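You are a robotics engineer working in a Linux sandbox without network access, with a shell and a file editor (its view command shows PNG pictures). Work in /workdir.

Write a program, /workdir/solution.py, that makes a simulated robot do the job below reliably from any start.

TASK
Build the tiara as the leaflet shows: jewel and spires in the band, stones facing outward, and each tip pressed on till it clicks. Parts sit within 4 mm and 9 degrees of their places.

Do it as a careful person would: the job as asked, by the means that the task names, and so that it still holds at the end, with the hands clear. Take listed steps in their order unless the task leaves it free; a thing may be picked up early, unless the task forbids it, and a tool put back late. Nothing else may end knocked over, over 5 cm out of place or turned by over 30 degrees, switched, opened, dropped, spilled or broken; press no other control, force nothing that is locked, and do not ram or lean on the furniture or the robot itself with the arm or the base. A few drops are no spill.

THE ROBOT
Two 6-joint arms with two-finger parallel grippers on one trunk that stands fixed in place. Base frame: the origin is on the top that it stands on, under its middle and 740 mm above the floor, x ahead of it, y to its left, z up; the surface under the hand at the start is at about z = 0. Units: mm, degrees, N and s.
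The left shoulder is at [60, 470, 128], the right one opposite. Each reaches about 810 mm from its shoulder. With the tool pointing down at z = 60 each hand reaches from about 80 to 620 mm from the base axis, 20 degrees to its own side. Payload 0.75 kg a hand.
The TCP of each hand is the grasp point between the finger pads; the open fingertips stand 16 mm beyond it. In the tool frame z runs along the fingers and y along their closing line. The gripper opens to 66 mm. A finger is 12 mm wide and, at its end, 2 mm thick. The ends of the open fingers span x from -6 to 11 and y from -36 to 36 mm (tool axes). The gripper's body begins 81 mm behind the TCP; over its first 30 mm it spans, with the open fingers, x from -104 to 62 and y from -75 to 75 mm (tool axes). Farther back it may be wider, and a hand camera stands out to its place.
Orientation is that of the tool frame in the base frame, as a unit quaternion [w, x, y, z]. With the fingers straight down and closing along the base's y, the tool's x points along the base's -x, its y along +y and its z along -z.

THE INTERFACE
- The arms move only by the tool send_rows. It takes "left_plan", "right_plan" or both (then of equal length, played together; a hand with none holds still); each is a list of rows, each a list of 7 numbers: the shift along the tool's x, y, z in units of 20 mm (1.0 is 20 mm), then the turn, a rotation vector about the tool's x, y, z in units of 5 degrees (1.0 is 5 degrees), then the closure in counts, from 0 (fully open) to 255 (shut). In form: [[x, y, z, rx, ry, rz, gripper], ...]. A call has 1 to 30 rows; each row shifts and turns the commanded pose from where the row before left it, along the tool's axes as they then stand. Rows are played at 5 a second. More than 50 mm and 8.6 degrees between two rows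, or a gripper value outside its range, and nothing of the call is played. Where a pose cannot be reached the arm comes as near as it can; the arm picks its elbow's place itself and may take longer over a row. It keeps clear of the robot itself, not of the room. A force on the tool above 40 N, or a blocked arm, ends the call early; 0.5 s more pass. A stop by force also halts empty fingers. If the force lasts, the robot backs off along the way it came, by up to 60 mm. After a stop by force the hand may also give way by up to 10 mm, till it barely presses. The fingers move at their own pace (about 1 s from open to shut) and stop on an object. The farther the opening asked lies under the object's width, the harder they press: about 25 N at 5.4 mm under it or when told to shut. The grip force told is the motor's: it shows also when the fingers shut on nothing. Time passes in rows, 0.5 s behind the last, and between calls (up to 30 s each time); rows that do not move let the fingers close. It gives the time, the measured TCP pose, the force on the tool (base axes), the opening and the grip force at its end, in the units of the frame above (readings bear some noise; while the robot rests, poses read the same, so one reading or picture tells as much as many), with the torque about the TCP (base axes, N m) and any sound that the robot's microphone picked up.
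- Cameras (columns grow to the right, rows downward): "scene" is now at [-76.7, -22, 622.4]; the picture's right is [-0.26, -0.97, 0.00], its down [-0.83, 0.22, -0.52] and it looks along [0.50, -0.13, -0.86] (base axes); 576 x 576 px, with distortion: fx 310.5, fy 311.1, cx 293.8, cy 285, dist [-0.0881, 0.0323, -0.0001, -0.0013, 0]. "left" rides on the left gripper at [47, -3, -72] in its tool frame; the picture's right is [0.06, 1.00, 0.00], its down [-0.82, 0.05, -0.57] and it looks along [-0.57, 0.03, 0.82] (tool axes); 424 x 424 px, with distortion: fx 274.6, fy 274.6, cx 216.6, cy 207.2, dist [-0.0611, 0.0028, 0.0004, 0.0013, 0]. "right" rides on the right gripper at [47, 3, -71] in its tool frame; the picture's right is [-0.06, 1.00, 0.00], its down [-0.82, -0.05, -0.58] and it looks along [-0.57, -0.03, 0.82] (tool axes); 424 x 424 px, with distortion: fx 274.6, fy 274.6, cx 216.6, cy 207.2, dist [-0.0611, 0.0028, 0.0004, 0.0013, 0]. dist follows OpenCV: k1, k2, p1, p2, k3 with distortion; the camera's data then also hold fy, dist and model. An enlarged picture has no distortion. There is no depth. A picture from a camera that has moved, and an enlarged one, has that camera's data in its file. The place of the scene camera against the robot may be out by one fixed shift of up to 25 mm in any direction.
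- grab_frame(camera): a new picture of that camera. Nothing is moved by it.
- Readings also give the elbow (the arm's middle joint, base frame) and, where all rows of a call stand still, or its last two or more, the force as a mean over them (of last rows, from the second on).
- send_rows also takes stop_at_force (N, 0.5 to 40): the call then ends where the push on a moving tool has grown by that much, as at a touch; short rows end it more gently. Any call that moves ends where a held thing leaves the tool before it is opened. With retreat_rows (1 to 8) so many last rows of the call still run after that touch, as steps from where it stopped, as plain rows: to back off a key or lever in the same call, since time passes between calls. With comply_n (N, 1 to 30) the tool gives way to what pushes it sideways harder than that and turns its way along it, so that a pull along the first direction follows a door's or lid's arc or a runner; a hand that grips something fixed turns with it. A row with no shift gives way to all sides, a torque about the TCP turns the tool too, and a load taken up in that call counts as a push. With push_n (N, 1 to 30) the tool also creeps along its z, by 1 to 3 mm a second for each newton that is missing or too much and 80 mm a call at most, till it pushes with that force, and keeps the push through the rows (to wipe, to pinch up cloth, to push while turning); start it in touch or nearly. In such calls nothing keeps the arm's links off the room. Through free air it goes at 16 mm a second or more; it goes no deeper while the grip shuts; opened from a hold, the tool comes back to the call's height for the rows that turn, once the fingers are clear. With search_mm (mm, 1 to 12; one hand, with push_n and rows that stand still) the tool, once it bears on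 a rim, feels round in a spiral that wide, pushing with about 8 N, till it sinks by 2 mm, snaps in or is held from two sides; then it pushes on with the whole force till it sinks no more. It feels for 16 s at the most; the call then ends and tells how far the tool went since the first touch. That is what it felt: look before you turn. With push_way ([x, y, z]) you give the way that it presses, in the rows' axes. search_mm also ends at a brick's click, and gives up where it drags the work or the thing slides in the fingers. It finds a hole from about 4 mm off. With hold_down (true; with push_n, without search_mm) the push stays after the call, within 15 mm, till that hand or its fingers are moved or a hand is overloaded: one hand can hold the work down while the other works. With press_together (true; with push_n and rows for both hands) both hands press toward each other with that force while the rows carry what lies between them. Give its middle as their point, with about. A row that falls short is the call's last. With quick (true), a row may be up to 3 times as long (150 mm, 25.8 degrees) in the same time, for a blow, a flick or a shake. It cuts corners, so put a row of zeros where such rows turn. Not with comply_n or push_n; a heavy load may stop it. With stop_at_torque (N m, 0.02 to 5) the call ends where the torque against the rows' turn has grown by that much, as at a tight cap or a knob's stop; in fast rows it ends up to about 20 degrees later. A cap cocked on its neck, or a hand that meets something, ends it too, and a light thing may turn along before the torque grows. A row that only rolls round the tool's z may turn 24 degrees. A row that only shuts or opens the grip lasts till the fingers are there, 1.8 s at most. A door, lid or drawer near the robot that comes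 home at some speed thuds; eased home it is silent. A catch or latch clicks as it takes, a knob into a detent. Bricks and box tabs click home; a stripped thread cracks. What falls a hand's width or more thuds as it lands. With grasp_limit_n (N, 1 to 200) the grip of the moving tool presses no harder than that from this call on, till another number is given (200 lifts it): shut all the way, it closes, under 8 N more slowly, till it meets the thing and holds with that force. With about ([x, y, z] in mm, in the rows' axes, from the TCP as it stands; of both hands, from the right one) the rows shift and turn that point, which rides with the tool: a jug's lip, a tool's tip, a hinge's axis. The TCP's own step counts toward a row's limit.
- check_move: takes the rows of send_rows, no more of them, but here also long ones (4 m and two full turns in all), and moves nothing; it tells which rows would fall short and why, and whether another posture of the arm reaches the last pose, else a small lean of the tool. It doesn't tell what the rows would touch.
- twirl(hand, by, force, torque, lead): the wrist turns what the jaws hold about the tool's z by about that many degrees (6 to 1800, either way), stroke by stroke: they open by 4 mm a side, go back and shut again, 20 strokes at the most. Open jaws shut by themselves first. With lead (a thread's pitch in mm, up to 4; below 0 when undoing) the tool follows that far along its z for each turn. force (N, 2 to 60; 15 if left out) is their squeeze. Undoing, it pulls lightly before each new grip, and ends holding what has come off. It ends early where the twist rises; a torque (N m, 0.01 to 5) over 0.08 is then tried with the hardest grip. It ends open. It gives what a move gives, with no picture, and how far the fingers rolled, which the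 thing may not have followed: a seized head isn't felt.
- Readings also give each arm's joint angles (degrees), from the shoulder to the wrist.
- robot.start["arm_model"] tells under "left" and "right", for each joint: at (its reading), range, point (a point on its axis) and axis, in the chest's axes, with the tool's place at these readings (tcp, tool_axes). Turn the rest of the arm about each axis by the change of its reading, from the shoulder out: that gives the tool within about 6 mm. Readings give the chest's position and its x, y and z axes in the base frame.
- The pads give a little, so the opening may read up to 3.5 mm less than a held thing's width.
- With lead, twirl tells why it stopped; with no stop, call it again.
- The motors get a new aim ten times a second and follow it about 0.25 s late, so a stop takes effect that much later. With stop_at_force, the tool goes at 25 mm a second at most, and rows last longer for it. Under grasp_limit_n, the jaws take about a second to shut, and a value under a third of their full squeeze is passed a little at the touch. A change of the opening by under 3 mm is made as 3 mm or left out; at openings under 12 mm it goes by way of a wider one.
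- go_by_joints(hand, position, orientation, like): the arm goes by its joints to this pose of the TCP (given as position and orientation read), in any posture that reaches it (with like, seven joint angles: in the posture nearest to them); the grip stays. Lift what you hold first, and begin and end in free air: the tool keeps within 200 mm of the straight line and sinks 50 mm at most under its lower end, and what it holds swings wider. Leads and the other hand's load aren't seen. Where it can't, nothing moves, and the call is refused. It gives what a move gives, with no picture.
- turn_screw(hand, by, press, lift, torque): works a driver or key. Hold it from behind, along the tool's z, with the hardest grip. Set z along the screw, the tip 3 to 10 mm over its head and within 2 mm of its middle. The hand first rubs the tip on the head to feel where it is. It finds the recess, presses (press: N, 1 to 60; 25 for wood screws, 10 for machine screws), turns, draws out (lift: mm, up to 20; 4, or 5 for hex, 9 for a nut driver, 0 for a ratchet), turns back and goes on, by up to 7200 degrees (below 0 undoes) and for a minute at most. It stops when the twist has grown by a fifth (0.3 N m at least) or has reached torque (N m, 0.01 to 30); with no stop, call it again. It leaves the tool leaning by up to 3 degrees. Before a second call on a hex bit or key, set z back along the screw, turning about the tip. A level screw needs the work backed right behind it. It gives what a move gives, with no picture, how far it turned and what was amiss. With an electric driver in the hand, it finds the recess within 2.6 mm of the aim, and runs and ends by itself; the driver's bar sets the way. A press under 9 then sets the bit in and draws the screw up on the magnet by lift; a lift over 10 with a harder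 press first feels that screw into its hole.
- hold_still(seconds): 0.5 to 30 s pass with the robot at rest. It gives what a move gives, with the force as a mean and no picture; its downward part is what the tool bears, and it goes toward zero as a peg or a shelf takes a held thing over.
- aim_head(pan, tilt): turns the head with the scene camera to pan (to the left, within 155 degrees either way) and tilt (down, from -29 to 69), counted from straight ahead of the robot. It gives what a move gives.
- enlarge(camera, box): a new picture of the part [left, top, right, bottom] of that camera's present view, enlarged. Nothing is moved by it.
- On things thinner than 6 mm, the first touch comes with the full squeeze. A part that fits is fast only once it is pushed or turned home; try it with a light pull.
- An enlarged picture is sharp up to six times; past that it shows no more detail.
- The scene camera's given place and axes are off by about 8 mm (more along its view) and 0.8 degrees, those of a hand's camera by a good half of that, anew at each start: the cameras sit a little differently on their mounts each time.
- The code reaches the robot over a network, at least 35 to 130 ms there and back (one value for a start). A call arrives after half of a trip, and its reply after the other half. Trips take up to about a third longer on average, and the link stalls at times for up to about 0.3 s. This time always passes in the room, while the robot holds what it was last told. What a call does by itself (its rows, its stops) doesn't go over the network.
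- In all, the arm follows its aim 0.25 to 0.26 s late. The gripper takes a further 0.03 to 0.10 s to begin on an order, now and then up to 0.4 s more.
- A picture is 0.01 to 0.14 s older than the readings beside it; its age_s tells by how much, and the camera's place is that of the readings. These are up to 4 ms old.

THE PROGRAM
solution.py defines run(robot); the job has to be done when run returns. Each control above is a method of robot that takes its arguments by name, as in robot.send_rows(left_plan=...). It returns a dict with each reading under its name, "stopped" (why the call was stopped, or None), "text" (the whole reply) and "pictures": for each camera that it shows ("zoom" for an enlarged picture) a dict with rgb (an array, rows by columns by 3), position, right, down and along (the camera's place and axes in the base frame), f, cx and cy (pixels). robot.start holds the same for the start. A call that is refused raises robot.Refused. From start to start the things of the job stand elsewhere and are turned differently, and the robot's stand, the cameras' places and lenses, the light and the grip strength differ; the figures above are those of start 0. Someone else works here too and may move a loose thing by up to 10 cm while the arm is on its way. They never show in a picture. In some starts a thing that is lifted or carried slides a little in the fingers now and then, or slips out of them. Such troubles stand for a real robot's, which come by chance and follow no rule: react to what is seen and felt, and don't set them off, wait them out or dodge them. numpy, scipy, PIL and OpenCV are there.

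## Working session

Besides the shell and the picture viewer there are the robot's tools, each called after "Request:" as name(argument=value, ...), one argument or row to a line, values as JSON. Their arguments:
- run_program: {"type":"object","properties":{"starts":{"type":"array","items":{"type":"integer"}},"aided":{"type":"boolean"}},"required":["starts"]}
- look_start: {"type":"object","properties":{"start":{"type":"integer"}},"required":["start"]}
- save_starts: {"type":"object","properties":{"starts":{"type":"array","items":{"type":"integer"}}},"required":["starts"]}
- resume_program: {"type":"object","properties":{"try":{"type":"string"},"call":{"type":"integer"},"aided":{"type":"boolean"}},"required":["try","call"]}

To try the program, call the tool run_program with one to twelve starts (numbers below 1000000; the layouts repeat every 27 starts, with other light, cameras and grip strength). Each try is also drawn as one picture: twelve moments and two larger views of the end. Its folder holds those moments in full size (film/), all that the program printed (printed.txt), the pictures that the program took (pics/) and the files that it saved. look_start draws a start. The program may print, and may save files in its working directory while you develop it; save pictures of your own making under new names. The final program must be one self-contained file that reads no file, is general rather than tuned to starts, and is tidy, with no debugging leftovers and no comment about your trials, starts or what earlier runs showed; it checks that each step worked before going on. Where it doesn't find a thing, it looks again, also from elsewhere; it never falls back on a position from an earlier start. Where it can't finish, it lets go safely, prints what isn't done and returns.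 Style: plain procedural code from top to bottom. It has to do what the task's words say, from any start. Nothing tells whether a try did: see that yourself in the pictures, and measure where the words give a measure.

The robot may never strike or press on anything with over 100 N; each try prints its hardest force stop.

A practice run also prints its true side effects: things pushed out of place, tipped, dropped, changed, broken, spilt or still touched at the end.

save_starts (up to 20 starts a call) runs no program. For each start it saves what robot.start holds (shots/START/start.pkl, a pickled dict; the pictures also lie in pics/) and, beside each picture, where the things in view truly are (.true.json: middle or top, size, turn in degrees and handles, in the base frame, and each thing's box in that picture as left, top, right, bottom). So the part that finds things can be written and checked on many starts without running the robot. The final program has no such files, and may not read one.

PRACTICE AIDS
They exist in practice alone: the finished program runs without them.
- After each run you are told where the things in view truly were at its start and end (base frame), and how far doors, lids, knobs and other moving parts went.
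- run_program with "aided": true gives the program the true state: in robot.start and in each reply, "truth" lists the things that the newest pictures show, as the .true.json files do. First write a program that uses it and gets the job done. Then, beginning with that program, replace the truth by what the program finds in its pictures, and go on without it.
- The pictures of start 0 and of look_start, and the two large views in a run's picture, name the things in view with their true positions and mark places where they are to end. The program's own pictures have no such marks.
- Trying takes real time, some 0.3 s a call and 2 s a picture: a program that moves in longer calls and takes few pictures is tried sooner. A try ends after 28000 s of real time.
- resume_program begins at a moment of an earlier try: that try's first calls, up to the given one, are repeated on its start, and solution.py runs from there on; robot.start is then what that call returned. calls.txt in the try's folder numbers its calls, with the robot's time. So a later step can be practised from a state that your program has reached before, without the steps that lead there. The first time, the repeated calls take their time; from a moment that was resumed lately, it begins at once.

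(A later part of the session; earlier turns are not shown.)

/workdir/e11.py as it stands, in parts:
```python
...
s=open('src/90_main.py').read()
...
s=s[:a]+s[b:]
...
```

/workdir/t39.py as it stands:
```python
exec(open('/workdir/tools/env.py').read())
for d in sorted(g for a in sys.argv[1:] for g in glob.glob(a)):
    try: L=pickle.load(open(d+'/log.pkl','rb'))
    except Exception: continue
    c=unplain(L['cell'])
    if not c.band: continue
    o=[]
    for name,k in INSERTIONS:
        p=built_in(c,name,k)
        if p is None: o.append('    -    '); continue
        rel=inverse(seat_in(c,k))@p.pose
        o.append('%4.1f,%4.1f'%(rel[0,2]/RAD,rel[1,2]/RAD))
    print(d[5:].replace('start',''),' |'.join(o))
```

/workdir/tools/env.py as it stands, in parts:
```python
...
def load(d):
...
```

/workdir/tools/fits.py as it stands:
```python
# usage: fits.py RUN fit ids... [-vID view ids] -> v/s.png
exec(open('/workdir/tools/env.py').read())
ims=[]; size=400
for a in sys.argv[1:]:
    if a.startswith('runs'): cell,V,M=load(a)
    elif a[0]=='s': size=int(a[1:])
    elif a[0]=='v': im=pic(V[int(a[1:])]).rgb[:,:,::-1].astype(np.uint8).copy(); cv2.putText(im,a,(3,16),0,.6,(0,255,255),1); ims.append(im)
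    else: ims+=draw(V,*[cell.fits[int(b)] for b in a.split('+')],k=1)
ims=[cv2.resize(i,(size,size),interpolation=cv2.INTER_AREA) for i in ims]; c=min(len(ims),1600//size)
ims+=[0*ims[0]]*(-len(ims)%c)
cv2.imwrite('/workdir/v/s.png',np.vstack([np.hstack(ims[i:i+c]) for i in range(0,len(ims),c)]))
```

Request:
run_program(
  starts=[129,69,70,72,73,74,77,78,79,80],
)

```text
start 129: the program ran to its end; ended at 1410 s after 1103 calls; force stops 0; side effects: none; picture: runs/033_start129/film.png
truly, at the start (base frame, mm): tiara band middle [426.0, -160.0, 17.0], turned -89.0 degrees; front jewel middle [165.0, 87.0, 29.0], turned -93.0 degrees; shortest spire middle [163.0, -7.0, 33.0], turned -93.0 degrees; short spire middle [231.0, -10.0, 38.0], turned -93.0 degrees; medium spire middle [236.0, 84.0, 42.0], turned -93.0 degrees; tall spire middle [304.0, 80.0, 47.0], turned -93.0 degrees; tallest spire middle [172.0, 134.0, 53.0], turned -93.0 degrees; tall spire middle [306.0, 127.0, 47.0], turned -93.0 degrees; medium spire middle [234.0, 37.0, 42.0], turned -93.0 degrees; short spire middle [166.0, 40.0, 38.0], turned -93.0 degrees; shortest spire middle [238.0, 131.0, 33.0], turned -93.0 degrees; crystal tip middle [282.0, -478.0, 7.0], turned 48.0 degrees; pearl tip middle [321.0, -486.0, 7.0], turned -172.0 degrees; crystal tip middle [186.0, -236.0, 7.0], turned -173.0 degrees; pearl tip middle [287.0, -376.0, 16.0], turned -167.0 degrees; crystal tip middle [177.0, -158.0, 7.0], turned -28.0 degrees
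truly, at the end (base frame, mm): tiara band middle [286.0, -157.0, 17.0], turned -75.0 degrees; front jewel middle [216.0, -175.0, 32.0], turned -75.0 degrees; shortest spire middle [276.0, -85.0, 36.0], turned -163.0 degrees; short spire middle [251.0, -98.0, 40.0], turned -141.0 degrees; medium spire middle [260.0, -216.0, 45.0], turned -31.0 degrees; tall spire middle [239.0, -198.0, 50.0], turned -53.0 degrees; tallest spire middle [227.0, -172.0, 56.0], turned -75.0 degrees; tall spire middle [225.0, -145.0, 50.0], turned -97.0 degrees; medium spire middle [234.0, -119.0, 45.0], turned -119.0 degrees; short spire middle [285.0, -226.0, 40.0], turned -9.0 degrees; shortest spire middle [312.0, -224.0, 36.0], turned 13.0 degrees; crystal tip middle [234.0, -119.0, 80.0], turned -30.0 degrees; pearl tip middle [251.0, -98.0, 70.0], turned 149.0 degrees; crystal tip middle [227.0, -172.0, 102.0], turned -89.0 degrees; pearl tip middle [225.0, -145.0, 89.0], turned -17.0 degrees; crystal tip middle [312.0, -224.0, 62.0], turned -123.0 degrees
The tiara is built.

start 69: the program ran to its end; ended at 1485 s after 1261 calls; force stops 0; side effects: none; picture: runs/033_start69/film.png
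truly, at the start (base frame, mm): tiara band middle [236.0, -120.0, 17.0], turned -174.0 degrees; front jewel middle [267.0, 128.0, 29.0], turned -91.0 degrees; shortest spire middle [269.0, 34.0, 33.0], turned -91.0 degrees; short spire middle [337.0, 33.0, 38.0], turned -91.0 degrees; medium spire middle [338.0, 127.0, 42.0], turned -91.0 degrees; tall spire middle [406.0, 126.0, 47.0], turned -91.0 degrees; tallest spire middle [273.0, 175.0, 53.0], turned -91.0 degrees; tall spire middle [407.0, 173.0, 47.0], turned -91.0 degrees; medium spire middle [337.0, 80.0, 42.0], turned -91.0 degrees; short spire middle [269.0, 81.0, 38.0], turned -91.0 degrees; shortest spire middle [339.0, 174.0, 33.0], turned -91.0 degrees; crystal tip middle [161.0, -330.0, 15.0], turned -52.0 degrees; pearl tip middle [250.0, -427.0, 8.0], turned 118.0 degrees; crystal tip middle [219.0, -243.0, 15.0], turned -80.0 degrees; pearl tip middle [210.0, -425.0, 8.0], turned -111.0 degrees; crystal tip middle [100.0, -125.0, 7.0], turned 2.0 degrees
truly, at the end (base frame, mm): tiara band middle [263.0, -111.0, 17.0], turned -61.0 degrees; front jewel middle [200.0, -146.0, 32.0], turned -61.0 degrees; shortest spire middle [305.0, -169.0, 36.0], turned 27.0 degrees; short spire middle [215.0, -63.0, 40.0], turned -128.0 degrees; medium spire middle [203.0, -88.0, 45.0], turned -105.0 degrees; tall spire middle [228.0, -162.0, 50.0], turned -37.0 degrees; tallest spire middle [210.0, -141.0, 56.0], turned -60.0 degrees; tall spire middle [202.0, -115.0, 50.0], turned -82.0 degrees; medium spire middle [252.0, -174.0, 45.0], turned -17.0 degrees; short spire middle [279.0, -177.0, 40.0], turned 6.0 degrees; shortest spire middle [235.0, -44.0, 36.0], turned -148.0 degrees; crystal tip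 middle [235.0, -44.0, 62.0], turned -57.0 degrees; pearl tip middle [201.0, -115.0, 89.0], turned -61.0 degrees; crystal tip middle [252.0, -174.0, 80.0], turned -42.0 degrees; pearl tip middle [215.0, -62.0, 70.0], turned -46.0 degrees; crystal tip middle [305.0, -170.0, 62.0], turned -56.0 degrees
Setback: the pearl tip is not where it was.
The tiara is built.

start 70: the program ran to its end; ended at 1733 s after 1552 calls; force stops 0; side effects: none; picture: runs/033_start70/film.png
truly, at the start (base frame, mm): tiara band middle [377.0, -125.0, 17.0], turned -98.0 degrees; front jewel middle [232.0, 136.0, 29.0], turned -93.0 degrees; shortest spire middle [230.0, 42.0, 33.0], turned -93.0 degrees; short spire middle [298.0, 38.0, 38.0], turned -93.0 degrees; medium spire middle [303.0, 132.0, 42.0], turned -93.0 degrees; tall spire middle [371.0, 128.0, 47.0], turned -93.0 degrees; tallest spire middle [239.0, 182.0, 53.0], turned -93.0 degrees; tall spire middle [373.0, 175.0, 47.0], turned -93.0 degrees; medium spire middle [300.0, 85.0, 42.0], turned -93.0 degrees; short spire middle [233.0, 89.0, 38.0], turned -93.0 degrees; shortest spire middle [305.0, 179.0, 33.0], turned -93.0 degrees; crystal tip middle [388.0, -459.0, 7.0], turned 3.0 degrees; pearl tip middle [205.0, -425.0, 8.0], turned -33.0 degrees; crystal tip middle [449.0, -250.0, 7.0], turned -80.0 degrees; pearl tip middle [265.0, -315.0, 16.0], turned -53.0 degrees; crystal tip middle [202.0, -231.0, 7.0], turned 110.0 degrees
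truly, at the end (base frame, mm): tiara band middle [288.0, -109.0, 17.0], turned -58.0 degrees; front jewel middle [226.0, -147.0, 32.0], turned -58.0 degrees; shortest spire middle [333.0, -166.0, 36.0], turned 30.0 degrees; short spire middle [238.0, -63.0, 40.0], turned -124.0 degrees; medium spire middle [227.0, -88.0, 45.0], turned -104.0 degrees; tall spire middle [254.0, -161.0, 50.0], turned -36.0 degrees; tallest spire middle [236.0, -141.0, 56.0], turned -58.0 degrees; tall spire middle [226.0, -115.0, 50.0], turned -80.0 degrees; medium spire middle [280.0, -173.0, 45.0], turned -14.0 degrees; short spire middle [307.0, -175.0, 40.0], turned 7.0 degrees; shortest spire middle [257.0, -44.0, 36.0], turned -147.0 degrees; crystal tip middle [236.0, -141.0, 102.0], turned -160.0 degrees; pearl tip middle [307.0, -175.0, 70.0], turned -34.0 degrees; crystal tip middle [333.0, -166.0, 62.0], turned -104.0 degrees; pearl tip middle [254.0, -161.0, 89.0], turned -52.0 degrees; crystal tip middle [257.0, -44.0, 62.0], turned -44.0 degrees
Setback: stopped in row 10 (right hand): the held thing left the tool; the commanded pose is now the measured one.
Setback: stopped in row 13 (right hand): the held thing left the tool; the commanded pose is now the measured one.
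Setback: the crystal tip is not held as it was.
Setback: the pearl tip is not where it was.
The tiara is built.

start 72: the program ran to its end; ended at 1314 s after 1100 calls; force stops 0; side effects: none; picture: runs/033_start72/film.png
truly, at the start (base frame, mm): tiara band middle [410.0, -155.0, 17.0], turned -76.0 degrees; front jewel middle [241.0, 80.0, 29.0], turned -92.0 degrees; shortest spire middle [240.0, -14.0, 33.0], turned -92.0 degrees; short spire middle [308.0, -17.0, 38.0], turned -92.0 degrees; medium spire middle [312.0, 77.0, 42.0], turned -92.0 degrees; tall spire middle [380.0, 74.0, 47.0], turned -92.0 degrees; tallest spire middle [248.0, 127.0, 53.0], turned -92.0 degrees; tall spire middle [382.0, 121.0, 47.0], turned -92.0 degrees; medium spire middle [310.0, 30.0, 42.0], turned -92.0 degrees; short spire middle [242.0, 33.0, 38.0], turned -92.0 degrees; shortest spire middle [314.0, 124.0, 33.0], turned -92.0 degrees; crystal tip middle [223.0, -318.0, 15.0], turned -178.0 degrees; pearl tip middle [182.0, -186.0, 8.0], turned -179.0 degrees; crystal tip middle [219.0, -458.0, 9.0], turned -73.0 degrees; pearl tip middle [378.0, -296.0, 16.0], turned -14.0 degrees; crystal tip middle [345.0, -308.0, 15.0], turned -119.0 degrees
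truly, at the end (base frame, mm): tiara band middle [288.0, -158.0, 17.0], turned -60.0 degrees; front jewel middle [225.0, -195.0, 32.0], turned -60.0 degrees; shortest spire middle [259.0, -92.0, 36.0], turned -148.0 degrees; short spire middle [239.0, -111.0, 40.0], turned -126.0 degrees; medium spire middle [227.0, -135.0, 45.0], turned -104.0 degrees; tall spire middle [252.0, -210.0, 50.0], turned -38.0 degrees; tallest spire middle [235.0, -188.0, 56.0], turned -60.0 degrees; tall spire middle [226.0, -163.0, 50.0], turned -82.0 degrees; medium spire middle [277.0, -222.0, 45.0], turned -17.0 degrees; short spire middle [304.0, -224.0, 40.0], turned 6.0 degrees; shortest spire middle [331.0, -216.0, 36.0], turned 28.0 degrees; crystal tip middle [259.0, -92.0, 62.0], turned -29.0 degrees; pearl tip middle [226.0, -163.0, 89.0], turned 166.0 degrees; crystal tip middle [227.0, -135.0, 80.0], turned 91.0 degrees; pearl tip middle [252.0, -210.0, 89.0], turned -14.0 degrees; crystal tip middle [331.0, -216.0, 62.0], turned -106.0 degrees
The tiara is built.

start 73: the program ran to its end; ended at 1441 s after 1148 calls; force stops 0; side effects: none; picture: runs/033_start73/film.png
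truly, at the start (base frame, mm): tiara band middle [282.0, -102.0, 17.0], turned -80.0 degrees; front jewel middle [123.0, 139.0, 29.0], turned -94.0 degrees; shortest spire middle [120.0, 45.0, 33.0], turned -94.0 degrees; short spire middle [188.0, 41.0, 38.0], turned -94.0 degrees; medium spire middle [194.0, 134.0, 42.0], turned -94.0 degrees; tall spire middle [262.0, 130.0, 47.0], turned -94.0 degrees; tallest spire middle [131.0, 186.0, 53.0], turned -94.0 degrees; tall spire middle [265.0, 177.0, 47.0], turned -94.0 degrees; medium spire middle [191.0, 87.0, 42.0], turned -94.0 degrees; short spire middle [123.0, 92.0, 38.0], turned -94.0 degrees; shortest spire middle [197.0, 181.0, 33.0], turned -94.0 degrees; crystal tip middle [130.0, -220.0, 7.0], turned -89.0 degrees; pearl tip middle [419.0, -267.0, 8.0], turned -71.0 degrees; crystal tip middle [119.0, -133.0, 7.0], turned -57.0 degrees; pearl tip middle [147.0, -269.0, 8.0], turned 71.0 degrees; crystal tip middle [241.0, -411.0, 7.0], turned 80.0 degrees
truly, at the end (base frame, mm): tiara band middle [262.0, -107.0, 17.0], turned -75.0 degrees; front jewel middle [192.0, -126.0, 32.0], turned -74.0 degrees; shortest spire middle [250.0, -35.0, 36.0], turned -163.0 degrees; short spire middle [262.0, -175.0, 40.0], turned -9.0 degrees; medium spire middle [208.0, -70.0, 45.0], turned -118.0 degrees; tall spire middle [215.0, -148.0, 50.0], turned -52.0 degrees; tallest spire middle [203.0, -123.0, 56.0], turned -74.0 degrees; tall spire middle [200.0, -96.0, 50.0], turned -96.0 degrees; medium spire middle [236.0, -166.0, 45.0], turned -31.0 degrees; short spire middle [226.0, -48.0, 40.0], turned -140.0 degrees; shortest spire middle [289.0, -174.0, 36.0], turned 14.0 degrees; crystal tip middle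 [203.0, -123.0, 102.0], turned -161.0 degrees; pearl tip middle [226.0, -48.0, 70.0], turned 110.0 degrees; crystal tip middle [250.0, -35.0, 62.0], turned -2.0 degrees; pearl tip middle [215.0, -148.0, 89.0], turned 57.0 degrees; crystal tip middle [208.0, -70.0, 80.0], turned -47.0 degrees
The tiara is built.

start 74: the program ran to its end; ended at 1506 s after 1251 calls; force stops 0; side effects: none; picture: runs/033_start74/film.png
truly, at the start (base frame, mm): tiara band middle [259.0, -89.0, 17.0], turned 180.0 degrees; front jewel middle [200.0, 122.0, 29.0], turned -89.0 degrees; shortest spire middle [206.0, 28.0, 33.0], turned -89.0 degrees; short spire middle [274.0, 30.0, 38.0], turned -89.0 degrees; medium spire middle [272.0, 123.0, 42.0], turned -89.0 degrees; tall spire middle [340.0, 125.0, 47.0], turned -89.0 degrees; tallest spire middle [204.0, 169.0, 53.0], turned -89.0 degrees; tall spire middle [338.0, 172.0, 47.0], turned -89.0 degrees; medium spire middle [273.0, 77.0, 42.0], turned -89.0 degrees; short spire middle [205.0, 75.0, 38.0], turned -89.0 degrees; shortest spire middle [270.0, 170.0, 33.0], turned -89.0 degrees; crystal tip middle [411.0, -186.0, 7.0], turned 103.0 degrees; pearl tip middle [402.0, -94.0, 8.0], turned 8.0 degrees; crystal tip middle [132.0, -356.0, 7.0], turned -143.0 degrees; pearl tip middle [297.0, -296.0, 16.0], turned 175.0 degrees; crystal tip middle [395.0, -412.0, 7.0], turned 4.0 degrees
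truly, at the end (base frame, mm): tiara band middle [239.0, -110.0, 17.0], turned -47.0 degrees; front jewel middle [186.0, -160.0, 32.0], turned -48.0 degrees; shortest spire middle [294.0, -157.0, 36.0], turned 41.0 degrees; short spire middle [270.0, -171.0, 40.0], turned 19.0 degrees; medium spire middle [244.0, -175.0, 45.0], turned -3.0 degrees; tall spire middle [217.0, -168.0, 50.0], turned -24.0 degrees; tallest spire middle [195.0, -152.0, 56.0], turned -47.0 degrees; tall spire middle [180.0, -129.0, 50.0], turned -69.0 degrees; medium spire middle [175.0, -102.0, 45.0], turned -91.0 degrees; short spire middle [180.0, -76.0, 40.0], turned -113.0 degrees; shortest spire middle [195.0, -53.0, 36.0], turned -135.0 degrees; crystal tip middle [195.0, -152.0, 102.0], turned 148.0 degrees; pearl tip middle [270.0, -171.0, 70.0], turned 83.0 degrees; crystal tip middle [195.0, -53.0, 62.0], turned -35.0 degrees; pearl tip middle [217.0, -168.0, 89.0], turned 177.0 degrees; crystal tip middle [175.0, -102.0, 80.0], turned -161.0 degrees
The tiara is built.

start 77: the program ran to its end; ended at 1447 s after 1280 calls; force stops 0; side effects: none; picture: runs/033_start77/film.png
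truly, at the start (base frame, mm): tiara band middle [348.0, -158.0, 17.0], turned -113.0 degrees; front jewel middle [230.0, 79.0, 29.0], turned -89.0 degrees; shortest spire middle [235.0, -15.0, 33.0], turned -89.0 degrees; short spire middle [303.0, -14.0, 38.0], turned -89.0 degrees; medium spire middle [302.0, 80.0, 42.0], turned -89.0 degrees; tall spire middle [370.0, 81.0, 47.0], turned -89.0 degrees; tallest spire middle [235.0, 126.0, 53.0], turned -89.0 degrees; tall spire middle [369.0, 128.0, 47.0], turned -89.0 degrees; medium spire middle [302.0, 33.0, 42.0], turned -89.0 degrees; short spire middle [234.0, 32.0, 38.0], turned -89.0 degrees; shortest spire middle [301.0, 127.0, 33.0], turned -89.0 degrees; crystal tip middle [192.0, -315.0, 7.0], turned 8.0 degrees; pearl tip middle [309.0, -469.0, 7.0], turned 9.0 degrees; crystal tip middle [345.0, -383.0, 15.0], turned 120.0 degrees; pearl tip middle [449.0, -318.0, 8.0], turned 17.0 degrees; crystal tip middle [465.0, -407.0, 7.0], turned -119.0 degrees
truly, at the end (base frame, mm): tiara band middle [314.0, -158.0, 17.0], turned -60.0 degrees; front jewel middle [251.0, -195.0, 32.0], turned -60.0 degrees; shortest spire middle [285.0, -92.0, 36.0], turned -148.0 degrees; short spire middle [265.0, -110.0, 40.0], turned -126.0 degrees; medium spire middle [254.0, -135.0, 45.0], turned -104.0 degrees; tall spire middle [279.0, -210.0, 50.0], turned -37.0 degrees; tallest spire middle [261.0, -188.0, 56.0], turned -60.0 degrees; tall spire middle [252.0, -163.0, 50.0], turned -82.0 degrees; medium spire middle [304.0, -222.0, 45.0], turned -16.0 degrees; short spire middle [330.0, -225.0, 40.0], turned 5.0 degrees; shortest spire middle [357.0, -216.0, 36.0], turned 28.0 degrees; crystal tip middle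 [285.0, -92.0, 62.0], turned -166.0 degrees; pearl tip middle [265.0, -110.0, 70.0], turned -135.0 degrees; crystal tip middle [254.0, -135.0, 80.0], turned -29.0 degrees; pearl tip middle [252.0, -162.0, 89.0], turned -175.0 degrees; crystal tip middle [304.0, -222.0, 80.0], turned -62.0 degrees
Setback: the fingers missed the crystal tip.
The tiara is built.

start 78: the program ran to its end; ended at 1381 s after 1109 calls; force stops 0; side effects: none; picture: runs/033_start78/film.png
truly, at the start (base frame, mm): tiara band middle [338.0, -114.0, 17.0], turned -88.0 degrees; front jewel middle [280.0, 137.0, 29.0], turned -93.0 degrees; shortest spire middle [279.0, 43.0, 33.0], turned -93.0 degrees; short spire middle [347.0, 39.0, 38.0], turned -93.0 degrees; medium spire middle [352.0, 133.0, 42.0], turned -93.0 degrees; tall spire middle [419.0, 130.0, 47.0], turned -93.0 degrees; tallest spire middle [287.0, 183.0, 53.0], turned -93.0 degrees; tall spire middle [422.0, 177.0, 47.0], turned -93.0 degrees; medium spire middle [349.0, 86.0, 42.0], turned -93.0 degrees; short spire middle [281.0, 89.0, 38.0], turned -93.0 degrees; shortest spire middle [354.0, 180.0, 33.0], turned -93.0 degrees; crystal tip middle [442.0, -138.0, 15.0], turned 8.0 degrees; pearl tip middle [354.0, -304.0, 16.0], turned -135.0 degrees; crystal tip middle [438.0, -252.0, 7.0], turned -105.0 degrees; pearl tip middle [348.0, -416.0, 8.0], turned 7.0 degrees; crystal tip middle [407.0, -318.0, 15.0], turned -16.0 degrees
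truly, at the end (base frame, mm): tiara band middle [306.0, -109.0, 17.0], turned -46.0 degrees; front jewel middle [254.0, -160.0, 32.0], turned -46.0 degrees; shortest spire middle [362.0, -155.0, 36.0], turned 42.0 degrees; short spire middle [338.0, -169.0, 40.0], turned 21.0 degrees; medium spire middle [241.0, -102.0, 45.0], turned -90.0 degrees; tall spire middle [285.0, -168.0, 50.0], turned -24.0 degrees; tallest spire middle [262.0, -152.0, 56.0], turned -45.0 degrees; tall spire middle [247.0, -129.0, 50.0], turned -68.0 degrees; medium spire middle [312.0, -173.0, 45.0], turned -2.0 degrees; short spire middle [247.0, -76.0, 40.0], turned -112.0 degrees; shortest spire middle [262.0, -52.0, 36.0], turned -132.0 degrees; crystal tip middle [262.0, -152.0, 102.0], turned 113.0 degrees; pearl tip middle [285.0, -167.0, 89.0], turned -135.0 degrees; crystal tip middle [262.0, -52.0, 62.0], turned 164.0 degrees; pearl tip middle [338.0, -169.0, 70.0], turned 51.0 degrees; crystal tip middle [362.0, -155.0, 62.0], turned -74.0 degrees
The tiara is built.

start 79: the program ran to its end; ended at 1580 s after 1224 calls; force stops 0; side effects: none; picture: runs/033_start79/film.png
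truly, at the start (base frame, mm): tiara band middle [319.0, -165.0, 17.0], turned -90.0 degrees; front jewel middle [318.0, 76.0, 29.0], turned -92.0 degrees; shortest spire middle [318.0, -18.0, 33.0], turned -92.0 degrees; short spire middle [386.0, -21.0, 38.0], turned -92.0 degrees; medium spire middle [389.0, 73.0, 42.0], turned -92.0 degrees; tall spire middle [457.0, 71.0, 47.0], turned -92.0 degrees; tallest spire middle [324.0, 122.0, 53.0], turned -92.0 degrees; tall spire middle [458.0, 118.0, 47.0], turned -92.0 degrees; medium spire middle [387.0, 26.0, 42.0], turned -92.0 degrees; short spire middle [319.0, 29.0, 38.0], turned -92.0 degrees; shortest spire middle [390.0, 120.0, 33.0], turned -92.0 degrees; crystal tip middle [418.0, -400.0, 15.0], turned -23.0 degrees; pearl tip middle [289.0, -495.0, 8.0], turned 93.0 degrees; crystal tip middle [196.0, -420.0, 7.0], turned 91.0 degrees; pearl tip middle [190.0, -193.0, 8.0], turned -132.0 degrees; crystal tip middle [424.0, -468.0, 7.0], turned 10.0 degrees
truly, at the end (base frame, mm): tiara band middle [293.0, -161.0, 17.0], turned -32.0 degrees; front jewel middle [254.0, -222.0, 32.0], turned -32.0 degrees; shortest spire middle [358.0, -193.0, 36.0], turned 56.0 degrees; short spire middle [338.0, -211.0, 40.0], turned 34.0 degrees; medium spire middle [229.0, -169.0, 45.0], turned -77.0 degrees; tall spire middle [286.0, -223.0, 50.0], turned -11.0 degrees; tallest spire middle [260.0, -213.0, 56.0], turned -36.0 degrees; tall spire middle [240.0, -193.0, 50.0], turned -55.0 degrees; medium spire middle [313.0, -222.0, 45.0], turned 11.0 degrees; short spire middle [227.0, -141.0, 40.0], turned -98.0 degrees; shortest spire middle [236.0, -115.0, 36.0], turned -120.0 degrees; crystal tip middle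 [236.0, -115.0, 62.0], turned 164.0 degrees; pearl tip middle [227.0, -141.0, 70.0], turned -72.0 degrees; crystal tip middle [229.0, -169.0, 80.0], turned 137.0 degrees; pearl tip middle [286.0, -223.0, 89.0], turned 49.0 degrees; crystal tip middle [260.0, -213.0, 102.0], turned -73.0 degrees
The tiara is built.

start 80: the program ran to its end; ended at 1565 s after 1236 calls; force stops 0; side effects: none; picture: runs/033_start80/film.png
truly, at the start (base frame, mm): tiara band middle [293.0, -111.0, 17.0], turned -114.0 degrees; front jewel middle [141.0, 140.0, 29.0], turned -88.0 degrees; shortest spire middle [146.0, 46.0, 33.0], turned -88.0 degrees; short spire middle [214.0, 48.0, 38.0], turned -88.0 degrees; medium spire middle [212.0, 142.0, 42.0], turned -88.0 degrees; tall spire middle [280.0, 144.0, 47.0], turned -88.0 degrees; tallest spire middle [144.0, 187.0, 53.0], turned -88.0 degrees; tall spire middle [279.0, 191.0, 47.0], turned -88.0 degrees; medium spire middle [213.0, 95.0, 42.0], turned -88.0 degrees; short spire middle [145.0, 93.0, 38.0], turned -88.0 degrees; shortest spire middle [211.0, 189.0, 33.0], turned -88.0 degrees; crystal tip middle [190.0, -436.0, 7.0], turned 160.0 degrees; pearl tip middle [396.0, -381.0, 8.0], turned -155.0 degrees; crystal tip middle [264.0, -430.0, 7.0], turned -87.0 degrees; pearl tip middle [367.0, -422.0, 8.0], turned -59.0 degrees; crystal tip middle [115.0, -262.0, 7.0], turned 162.0 degrees
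truly, at the end (base frame, mm): tiara band middle [261.0, -108.0, 17.0], turned -74.0 degrees; front jewel middle [191.0, -127.0, 32.0], turned -74.0 degrees; shortest spire middle [289.0, -174.0, 36.0], turned 14.0 degrees; short spire middle [261.0, -176.0, 40.0], turned -8.0 degrees; medium spire middle [208.0, -71.0, 45.0], turned -119.0 degrees; tall spire middle [215.0, -148.0, 50.0], turned -53.0 degrees; tallest spire middle [203.0, -124.0, 56.0], turned -75.0 degrees; tall spire middle [200.0, -97.0, 50.0], turned -97.0 degrees; medium spire middle [235.0, -167.0, 45.0], turned -31.0 degrees; short spire middle [226.0, -50.0, 40.0], turned -141.0 degrees; shortest spire middle [250.0, -36.0, 36.0], turned -163.0 degrees; crystal tip middle [250.0, -36.0, 62.0], turned -103.0 degrees; pearl tip middle [200.0, -97.0, 89.0], turned 9.0 degrees; crystal tip middle [208.0, -71.0, 80.0], turned -170.0 degrees; pearl tip middle [226.0, -50.0, 70.0], turned -59.0 degrees; crystal tip middle [203.0, -124.0, 102.0], turned 179.0 degrees
The tiara is built.
```

```bash
cd /workdir; export OMP_NUM_THREADS=1; for s in 69 70 77; do echo == $s; grep -nE "TROUBLE|STOP|LACK|PULL|LYING|NEWCOMER|PERCHED|SITS False" runs/033_start$s/notes.txt | cut -c1-170; done; echo; for d in runs/033_*; do echo $d $(grep -c PULL $d/notes.txt) $(grep -c NEWCOMER $d/notes.txt) $(grep -c LACK $d/notes.txt) $(grep -c "TEXT.*\(snap\|click\)" $d/notes.txt) $(grep -c "TEXT.*thud" $d/notes.txt) $(tail -1 $d/notes.txt); done; python t39.py 'runs/033*' | tail -14; ls runs/033_start70/pics | tail -3
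```

```text
== 69
661:[841 v356] PULL 208.80094025954958 208.63130151918898 -0.05150449455370598
802:[1042 v416] TROUBLE the pearl tip is not where it was
== 70
202:[126 v81] STOP stopped in row 10 (right hand): the held thing left the tool; the commanded pose is now the measured one
204:[127 v81] TROUBLE stopped in row 10 (right hand): the held thing left the tool; the commanded pose is now the measured one
314:[197 v139] STOP stopped in row 13 (right hand): the held thing left the tool; the commanded pose is now the measured one
316:[198 v139] TROUBLE stopped in row 13 (right hand): the held thing left the tool; the commanded pose is now the measured one
422:[257 v194] LACK [] [0, 0]
508:[338 v238] LACK [] [0, 0]
838:[881 v459] PULL 339.20536095734457 345.1238554434893 0.20758993519914348
867:[907 v471] PULL 287.4276304902347 342.18311497504186 0.11306431758643853
873:[911 v474] TROUBLE the crystal tip is not held as it was
1048:[1164 v586] NEWCOMER pearl tip [ 217.36 -257.18   16.  ]
1200:[1365 v649] TROUBLE the pearl tip is not where it was
== 77
640:[802 v345] TROUBLE the fingers missed the crystal tip

runs/033_start129 1 0 0 9 0 real 1796 s
runs/033_start69 1 0 0 9 0 real 1913 s
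runs/033_start70 2 1 2 9 0 real 2197 s
runs/033_start72 0 0 0 9 0 real 1755 s
runs/033_start73 0 0 0 9 0 real 1807 s
runs/033_start74 0 0 0 9 0 real 1963 s
runs/033_start77 0 0 0 9 0 real 1899 s
runs/033_start78 0 0 0 9 0 real 1814 s
runs/033_start79 2 0 0 9 0 real 2060 s
runs/033_start80 1 0 0 9 0 real 2025 s
033_129 -0.2,-0.6 | 0.2,-0.3 | 0.2, 0.2 | 0.1, 0.1 | 0.9, 0.3 | 0.3,-0.0 | 1.0, 0.0 | 0.4,-0.1 |-1.0,-0.1 | 0.5,-0.3
033_69  0.2,-1.4 | 0.1,-0.2 | 0.3,-0.0 | 0.5, 0.4 | 1.4, 0.4 |-0.1, 0.5 |-0.2,-0.6 | 0.4,-0.2 |-0.9, 0.3 | 0.9,-0.2
033_70 -0.2,-1.8 |-0.1,-0.4 | 0.5, 0.0 | 0.3, 0.6 | 0.9,-0.1 | 0.5,-0.4 |-1.9, 0.2 | 0.4, 0.4 |-0.1,-0.0 | 0.7,-0.3
033_72  0.5,-1.3 | 0.3,-0.4 | 0.5, 0.1 | 1.1,-0.3 | 0.3,-0.4 |-0.2, 0.8 |-0.4,-0.5 | 0.4,-0.1 |-0.7, 0.0 | 0.2, 0.2
033_73 -0.0,-1.3 | 0.2, 0.1 | 0.1, 0.2 |-0.3, 0.5 | 0.5, 0.3 |-0.1,-0.6 | 0.7,-0.0 | 0.4,-0.2 |-1.0, 0.6 | 1.5,-0.4
033_74 -0.4,-0.7 | 0.1,-0.1 | 0.2,-0.2 | 0.3, 0.3 | 0.7,-0.1 |-0.5, 1.3 |-0.3, 0.3 |-0.2, 0.4 |-0.4, 0.3 | 0.2,-0.6
033_77 -0.9,-0.5 |-0.2,-0.3 | 0.4,-0.0 | 0.3,-0.4 | 0.3,-0.2 |-0.3, 0.4 |-0.7, 0.1 | 0.4,-0.4 |-0.3, 0.3 | 0.6,-0.2
033_78 -1.4, 1.6 | 0.3,-0.0 | 0.9, 0.0 |-0.0, 0.2 |-0.1,-0.6 |-0.2, 0.6 | 0.0,-0.3 |-0.3, 0.2 |-0.0,-0.7 | 0.0, 0.4
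033_79 -1.4, 0.9 |-0.4,-0.5 | 0.6,-0.2 | 0.2,-0.2 |-0.7,-0.0 |-0.2, 0.1 |-0.1, 0.0 |-0.0, 0.3 | 0.1,-0.5 | 0.4,-0.2
033_80  0.1,-1.1 | 0.3, 0.1 | 0.4,-0.1 |-0.0, 0.4 | 0.7, 0.2 | 0.6,-0.3 | 0.8,-0.2 | 0.3, 0.2 |-1.7, 0.3 | 1.2,-0.2
998_zoom.png
999_zoom.json
999_zoom.png
```

```bash
cd /workdir; export OMP_NUM_THREADS=1; cat > t50.py <<'E'
# end pictures: the last enlarged scene picture that shows the whole band, from the pictures that the program took
import sys,glob,json,re,cv2,numpy as np
ims=[]
for d in sorted(glob.glob(sys.argv[1])):
    J=sorted(glob.glob(d+'/pics/*_zoom.json'),key=lambda f:int(re.findall(r'(\d+)_zoom',f)[0]))[-45:]
    best=None
    for f in J:
        j=json.load(open(f)); 
        if j['position'][2]>500: best=best or []; best.append((f,j))
    print(d,len(J),len(best),list(best[0][1])) if len(ims)==0 else 0
    ims.append(best)
E
python t50.py 'runs/033*'; sed -n 196,204p runs/033_start70/notes.txt | cut -c1-180; sed -n 308,316p runs/033_start70/notes.txt | cut -c1-180; sed -n 815,873p runs/033_start70/notes.txt | grep -v "fit " | cut -c1-150; sed -n 868,873p runs/033_start70/notes.txt | cut -c1-170
```

```text
runs/033_start129 45 23 ['position', 'right', 'down', 'along', 'f', 'cx', 'cy', 'age_s']
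[114 v78] SITE [ 299.12 -105.8     8.1 ] -149.99999999999997 5.506448690012713
[114 v78] PLAN band right ease 5.0 opening 26 lean [0, 0] [ 389.98 -129.38    8.65] [ 299.12 -105.8     8.1 ]
[120 v81] fit 138 band views [78, 79, 80] n [410, 466, 413] score 0.55 moved [ 0.36  0.31 -0.11  0.21 -0.16  0.03] slack 0.57
[122 v81] home_in 0 [-0.59  0.48 -0.23]
[124 v81] at grasp err [-0.32  0.1   0.17 -0.01  0.23  0.09] F [ 7.1  8.  -1.4] w 25.9 0.1 q [54. 34. 79.  2. 68. 20.]
[125 v81] shut err [ 0.1  -0.51 -0.53 -0.02  0.09  0.11] F [ 6.8  9.4 -0.2] w 8.6 23.9 q [54. 34. 79.  2. 67. 20.]
[126 v81] STOP stopped in row 10 (right hand): the held thing left the tool; the commanded pose is now the measured one
[126 v81] TEXT stopped in row 10 (right hand): the held thing left the tool; the commanded pose is now the measured one
[127 v81] TROUBLE stopped in row 10 (right hand): the held thing left the tool; the commanded pose is now the measured one
[186 v136] SITE [ 299.12 -105.8     8.1 ] -149.99999999999997 5.513644217689308
[186 v136] PLAN band right ease 5.0 opening 26 lean [0, 0] [ 388.81 -129.55    8.72] [ 299.12 -105.8     8.1 ]
[192 v139] fit 226 band views [136, 137, 138] n [422, 468, 427] score 0.54 moved [ 0.32  0.33 -0.07  0.17 -0.16 -0.01] slack 0.61
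[194 v139] home_in 0 [ 0.15 -0.36 -0.37]
[195 v139] at grasp err [ 0.2   0.3   1.    0.03  0.11 -0.02] F [0.6 0.3 3.6] w 25.9 0.1 q [54. 34. 78.  2. 68. 22.]
[196 v139] shut err [ 1.19 -0.08  0.68 -0.04 -0.15 -0.13] F [ 1.  -0.2  5.7] w 8.6 23.7 q [54. 34. 78.  2. 68. 22.]
[197 v139] STOP stopped in row 13 (right hand): the held thing left the tool; the commanded pose is now the measured one
[197 v139] TEXT stopped in row 13 (right hand): the held thing left the tool; the commanded pose is now the measured one
[198 v139] TROUBLE stopped in row 13 (right hand): the held thing left the tool; the commanded pose is now the measured one
[852 v450] again 0.93 crystal tip [ 390.3  -460.27    8.  ] [ 388.3  -461.27    6.94]
[852 v450] rests 522 crystal tip [(89, 4, 77, 0.4), (87, 4, 62, 0.4), (87, 4, 62, 0.4), (89, 13, 22, 0.29), (89, 94, 4, 0.26)]
[855 v450] home_in 1 [-0.44 -0.34 -0.5 ]
[856 v450] at grasp err [ 0.22 -0.53  0.86 -0.19 -0.15 -0.09] F [1.9 0.5 4. ] w 23.5 0.1 q [ 2. 33. 92.  1. 92.  2.]
[857 v450] shut err [-1.13 -0.93 -0.31 -0.26  0.4   0.08] F [-4.  -0.4  3.8] w 13.2 23.6 q [ 2. 33. 92.  1. 93.  2.]
[865 v453] line up 0 [ 0.69 -0.24 12.23] tilt 0.9
[870 v453] home_in 4 [-0.21  0.03 -0.45]
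[873 v456] line up 1 [0.35 0.04 9.7 ] tilt 0.4
[874 v456] press 5.2 0 [0.43 0.43 5.44] F [0.6 1.3 3. ] w 13.2
[875 v456] press 4.2 0 [-0.59 -0.23  4.41] F [-0.2  0.9  4.2] w 13.2
[876 v456] press 3.2 4 [-1.35 -1.84  0.09] F [0.7 1.  4.2] w 13.2
[877 v456] press -1.1 8 [-0.23 -2.04 -4.94] F [-0.8 -0.8  4. ] w 13.2
[881 v459] PULL 339.20536095734457 345.1238554434893 0.20758993519914348
[885 v462] line up 0 [-5.83 -5.36 14.01] tilt 9.3
[889 v465] line up 1 [-1.03 -0.27 13.2 ] tilt 1.2
[891 v465] home_in 1 [ 0.12 -0.21 -0.43]
[894 v468] line up 2 [-0.05  0.14 10.05] tilt 0.3
[895 v468] press 5.2 0 [0.44 0.55 5.97] F [ 1.2 -0.7  4.6] w 13.2
[896 v468] press 4.8 0 [0.42 0.58 5.91] F [-1.9 -1.6  2.6] w 13.2
[897 v468] press 4.7 4 [-0.94 -1.23  3.04] F [-1.4  0.6  2.7] w 13.2
[898 v468] press 1.8 8 [-0.75 -0.82  0.36] F [ 0.7 -0.2  5.9] w 13.2
[899 v468] press -0.8 12 [0.6  0.55 0.37] F [-0.5  0.5  9.7] w 13.2
[900 v468] press -0.8 16 [1.31 0.52 0.02] F [-0.7  0.3  9. ] w 13.2
[901 v468] press -1.2 20 [ 1.17  0.32 -0.07] F [ 1.5  1.7 10.4] w 13.2
[902 v468] press -1.3 24 [-0.24  1.18 -0.42] F [ 1.3  1.9 15.9] w 13.2
[903 v468] press -1.6 28 [-0.89 -0.8  -3.98] F [ 1.9  3.6 14.8] w 13.0
[907 v471] PULL 287.4276304902347 342.18311497504186 0.11306431758643853
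[911 v474] TROUBLE the crystal tip is not held as it was
[911 v474] fit 549 tallest spire views [471, 472, 473] n [371, 160, 392] score 0.58 moved [ 0.62 -0.4  -0.21  2.65 -4.24  0.59] slack 0.32
[911 v474] fit 550 crystal tip views [471, 472, 473] n [135, 125, 98] score 0.28 moved [ 0.09  1.53  1.52 -0.22 -0.13  0.08] slack 0.01
[911 v474] fit 551 crystal tip views [471, 472, 473] n [131, 123, 98] score 0.29 moved [ 0.14  1.82  1.55  0.58 -0.2  -0.09] slack 0.01
[911 v474] fit 552 crystal tip views [471, 472, 473] n [135, 124, 98] score 0.29 moved [ 0.14  1.69  5.52  0.08 -0.01 -0.07] slack 0.00
[911 v474] fit 553 crystal tip views [471, 472, 473] n [147, 135, 108] score 0.15 moved [-1.51  0.42  0.61 -3.31 -0.84  0.18] slack 0.00
[911 v474] TROUBLE the crystal tip is not held as it was
```

```bash
cd /workdir; export OMP_NUM_THREADS=1; python tools/fits.py runs/033_start70 s390 v447 v448 v450 v451 v453 v454 v465 v466 v471 v472 v473 >/dev/null; grep -n "PLAN" runs/033_start70/notes.txt | awk -F: '$1>790 && $1<960' | cut -c1-170; sed -n 805,824p runs/033_start70/notes.txt | grep "fit " | cut -c1-170
```

```text
814:[846 v447] PLAN crystal tip right ease 3.6 opening 24 lean [37, 51] [ 379.32 -461.85    6.92] [ 237.41 -143.08   93.21]
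914:[980 v532] PLAN crystal tip right ease 3.6 opening 24 lean [37, 51] [ 376.37 -462.77    6.81] [ 237.39 -143.36   93.33]
945:[1018 v544] PLAN crystal tip right ease 3.0 opening 24 lean [30, 59] [ 293.2  -351.22   15.04] [ 280.65 -174.86   71.33]
[865 v453] fit 523 tallest spire views [450, 451, 452] n [370, 178, 379] score 0.57 moved [ 0.08  0.22  0.26  0.05 -0.1   0.09] slack 0.38
[865 v453] fit 524 crystal tip views [450, 451, 452] n [127, 134, 83] score 0.47 moved [-0.55 -0.45 -0.66 -0.49  0.21 -0.24] slack 0.01
[865 v453] fit 525 crystal tip views [450, 451, 452] n [127, 134, 84] score 0.46 moved [-0.57 -0.49 -0.67 -0.71  0.22 -1.33] slack 0.01
[865 v453] fit 526 crystal tip views [450, 451, 452] n [127, 135, 94] score 0.48 moved [-0.58 -0.5   3.35 -0.55  0.5  -0.7 ] slack 0.01
[865 v453] fit 527 crystal tip views [450, 451, 452] n [122, 126, 79] score 0.17 moved [ 0.67 -1.28  5.27 -3.18 -2.53  0.06] slack 0.00
```

View /workdir/v/s.png

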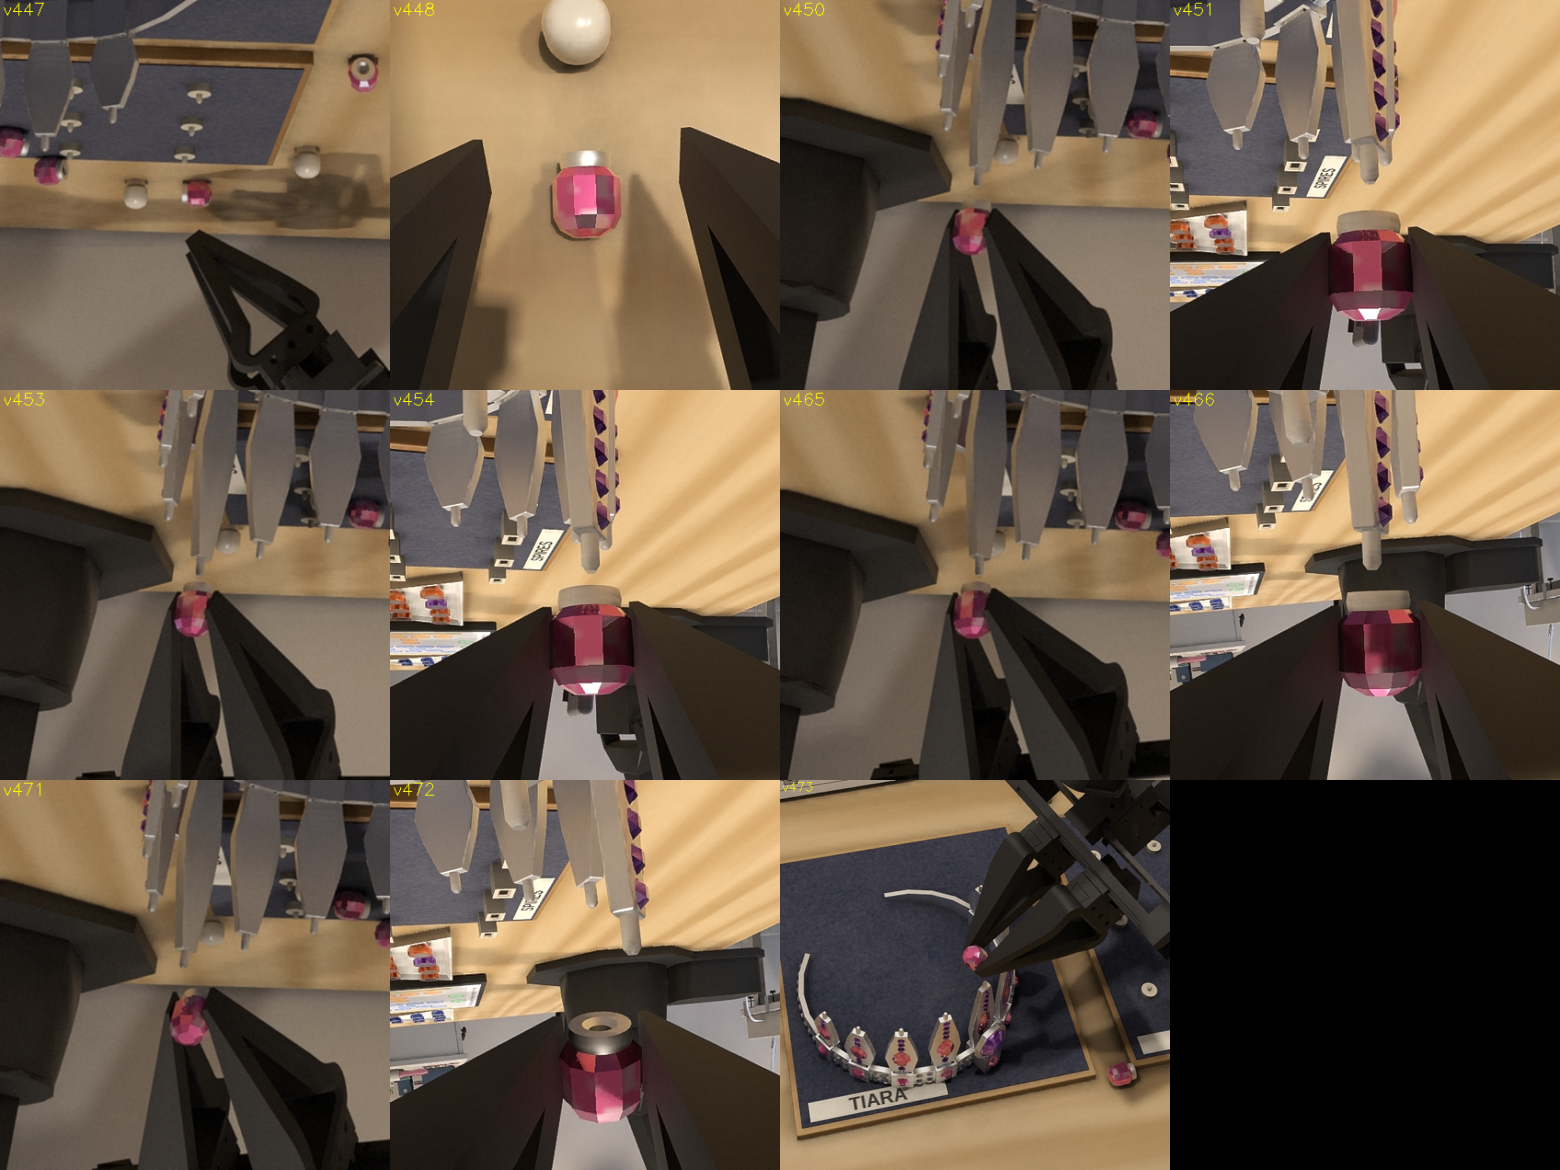

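```bash
cd /workdir; export OMP_NUM_THREADS=1; cat > tools/ends.py <<'E'
# ends.py 'runs/033*' -> v/s.png: the band as the scene camera and the right hand's camera last saw it
import sys,glob,json,re,cv2,numpy as np
ims=[]
for d in sorted(glob.glob(sys.argv[1])):
    J=sorted(glob.glob(d+'/pics/*_zoom.json'),key=lambda f:int(re.findall(r'(\d+)_zoom',f)[0]))[-60:]
    J=[(f,json.load(open(f))) for f in J]
    S=[k for k,(f,j) in enumerate(J) if j['position'][2]>500]
    top=max(J[k][1]['f'] for k in S)
    k=[k for k in S if J[k][1]['f']<0.66*top][-1]
    pair=[cv2.resize(cv2.imread(J[i][0][:-4]+'png'),(400,400),interpolation=cv2.INTER_AREA) for i in (k,k-1)]
    pair[1]=pair[1][::-1,::-1].copy()
    cv2.putText(pair[0],d.split('start')[1],(4,20),0,.7,(0,255,255),2); ims+=pair
ims+=[0*ims[0]]*(-len(ims)%4)
cv2.imwrite('/workdir/v/s.png',np.vstack([np.hstack(ims[i:i+4]) for i in range(0,len(ims),4)]))
E
python tools/ends.py 'runs/033*'
```

```text
Traceback (most recent call last):
  File "/workdir/tools/ends.py", line 9, in <module>
    k=[k for k in S if J[k][1]['f']<0.66*top][-1]
      ~~~~~~~~~~~~~~~~~~~~~~~~~~~~~~~~~~~~~~~^^^^
IndexError: list index out of range
```

View /workdir/v/s.png

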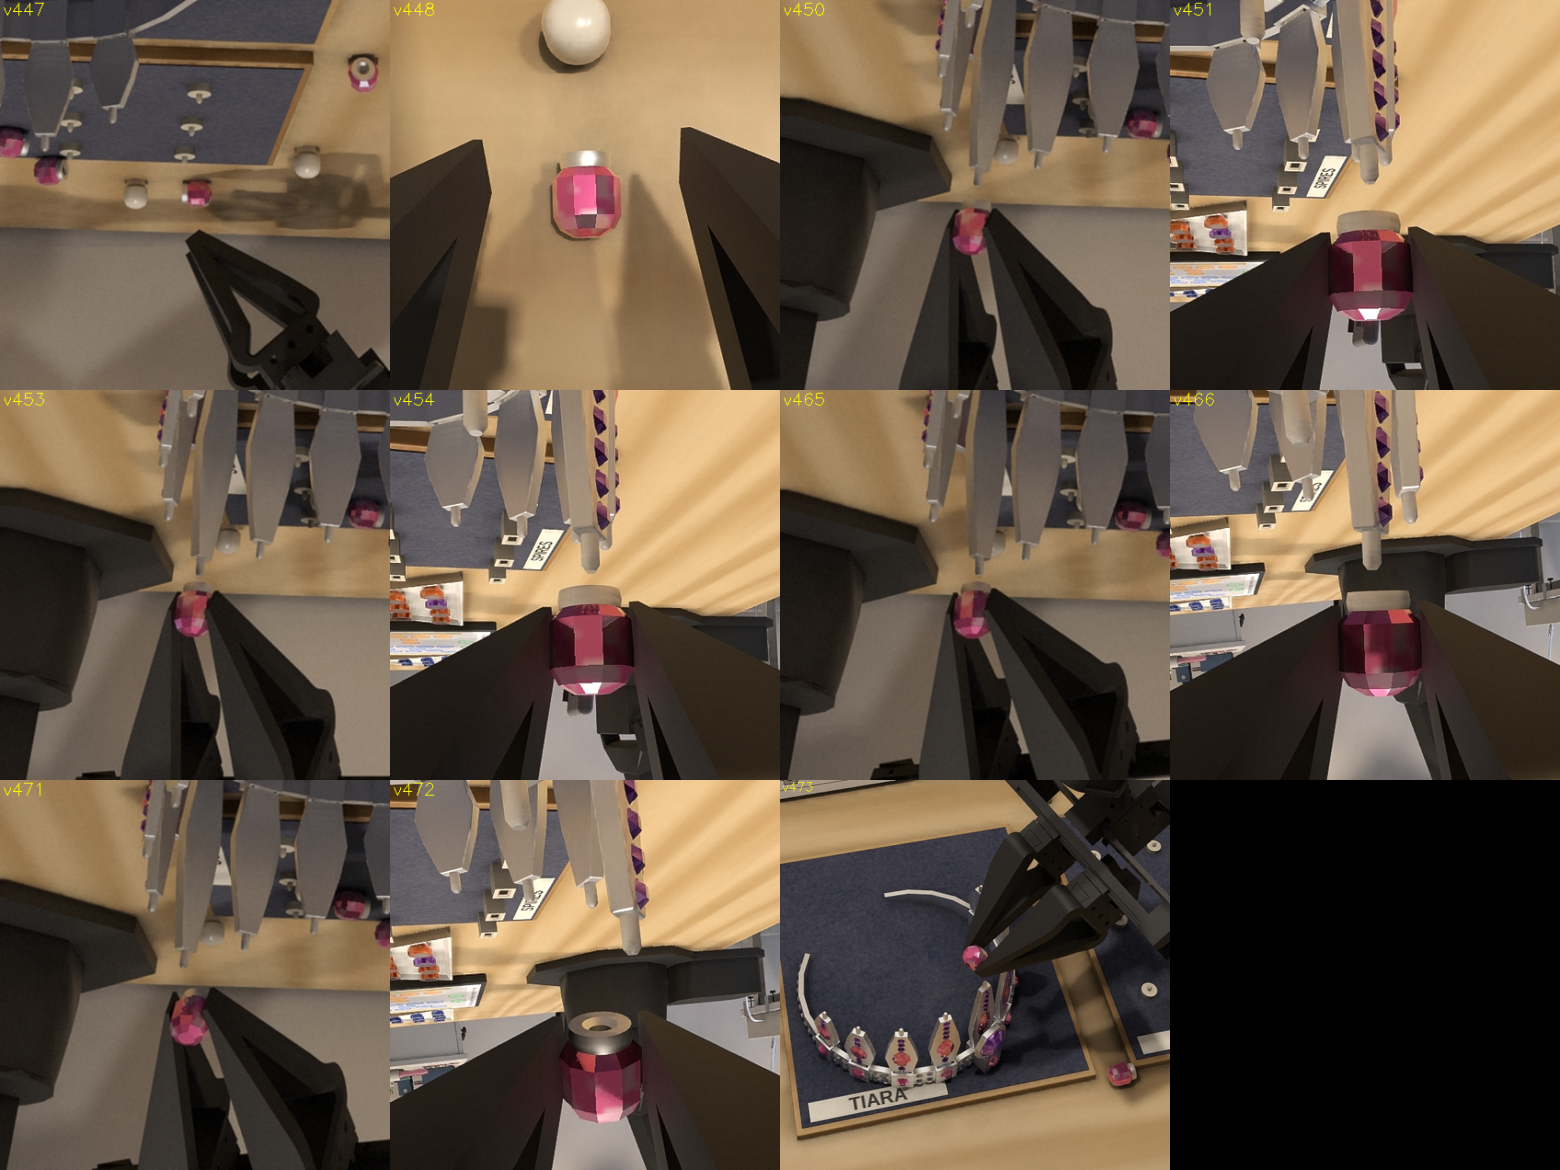

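```bash
cd /workdir; export OMP_NUM_THREADS=1; python - <<'E'
s=open('tools/ends.py').read()
s=s.replace("    top=max(J[k][1]['f'] for k in S)\n    k=[k for k in S if J[k][1]['f']<0.66*top][-1]\n","    k=S[-11]\n").replace("(400,400)","(320,320)").replace("%4","%5").replace("i+4","i+5").replace("len(ims),4","len(ims),5")
open('tools/ends.py','w').write(s)
E
rm v/s.png; python tools/ends.py 'runs/033*' && ls -la v/s.png
```

```text
-rw-r--r-- 1 agent agent 3338585 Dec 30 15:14 v/s.png
```

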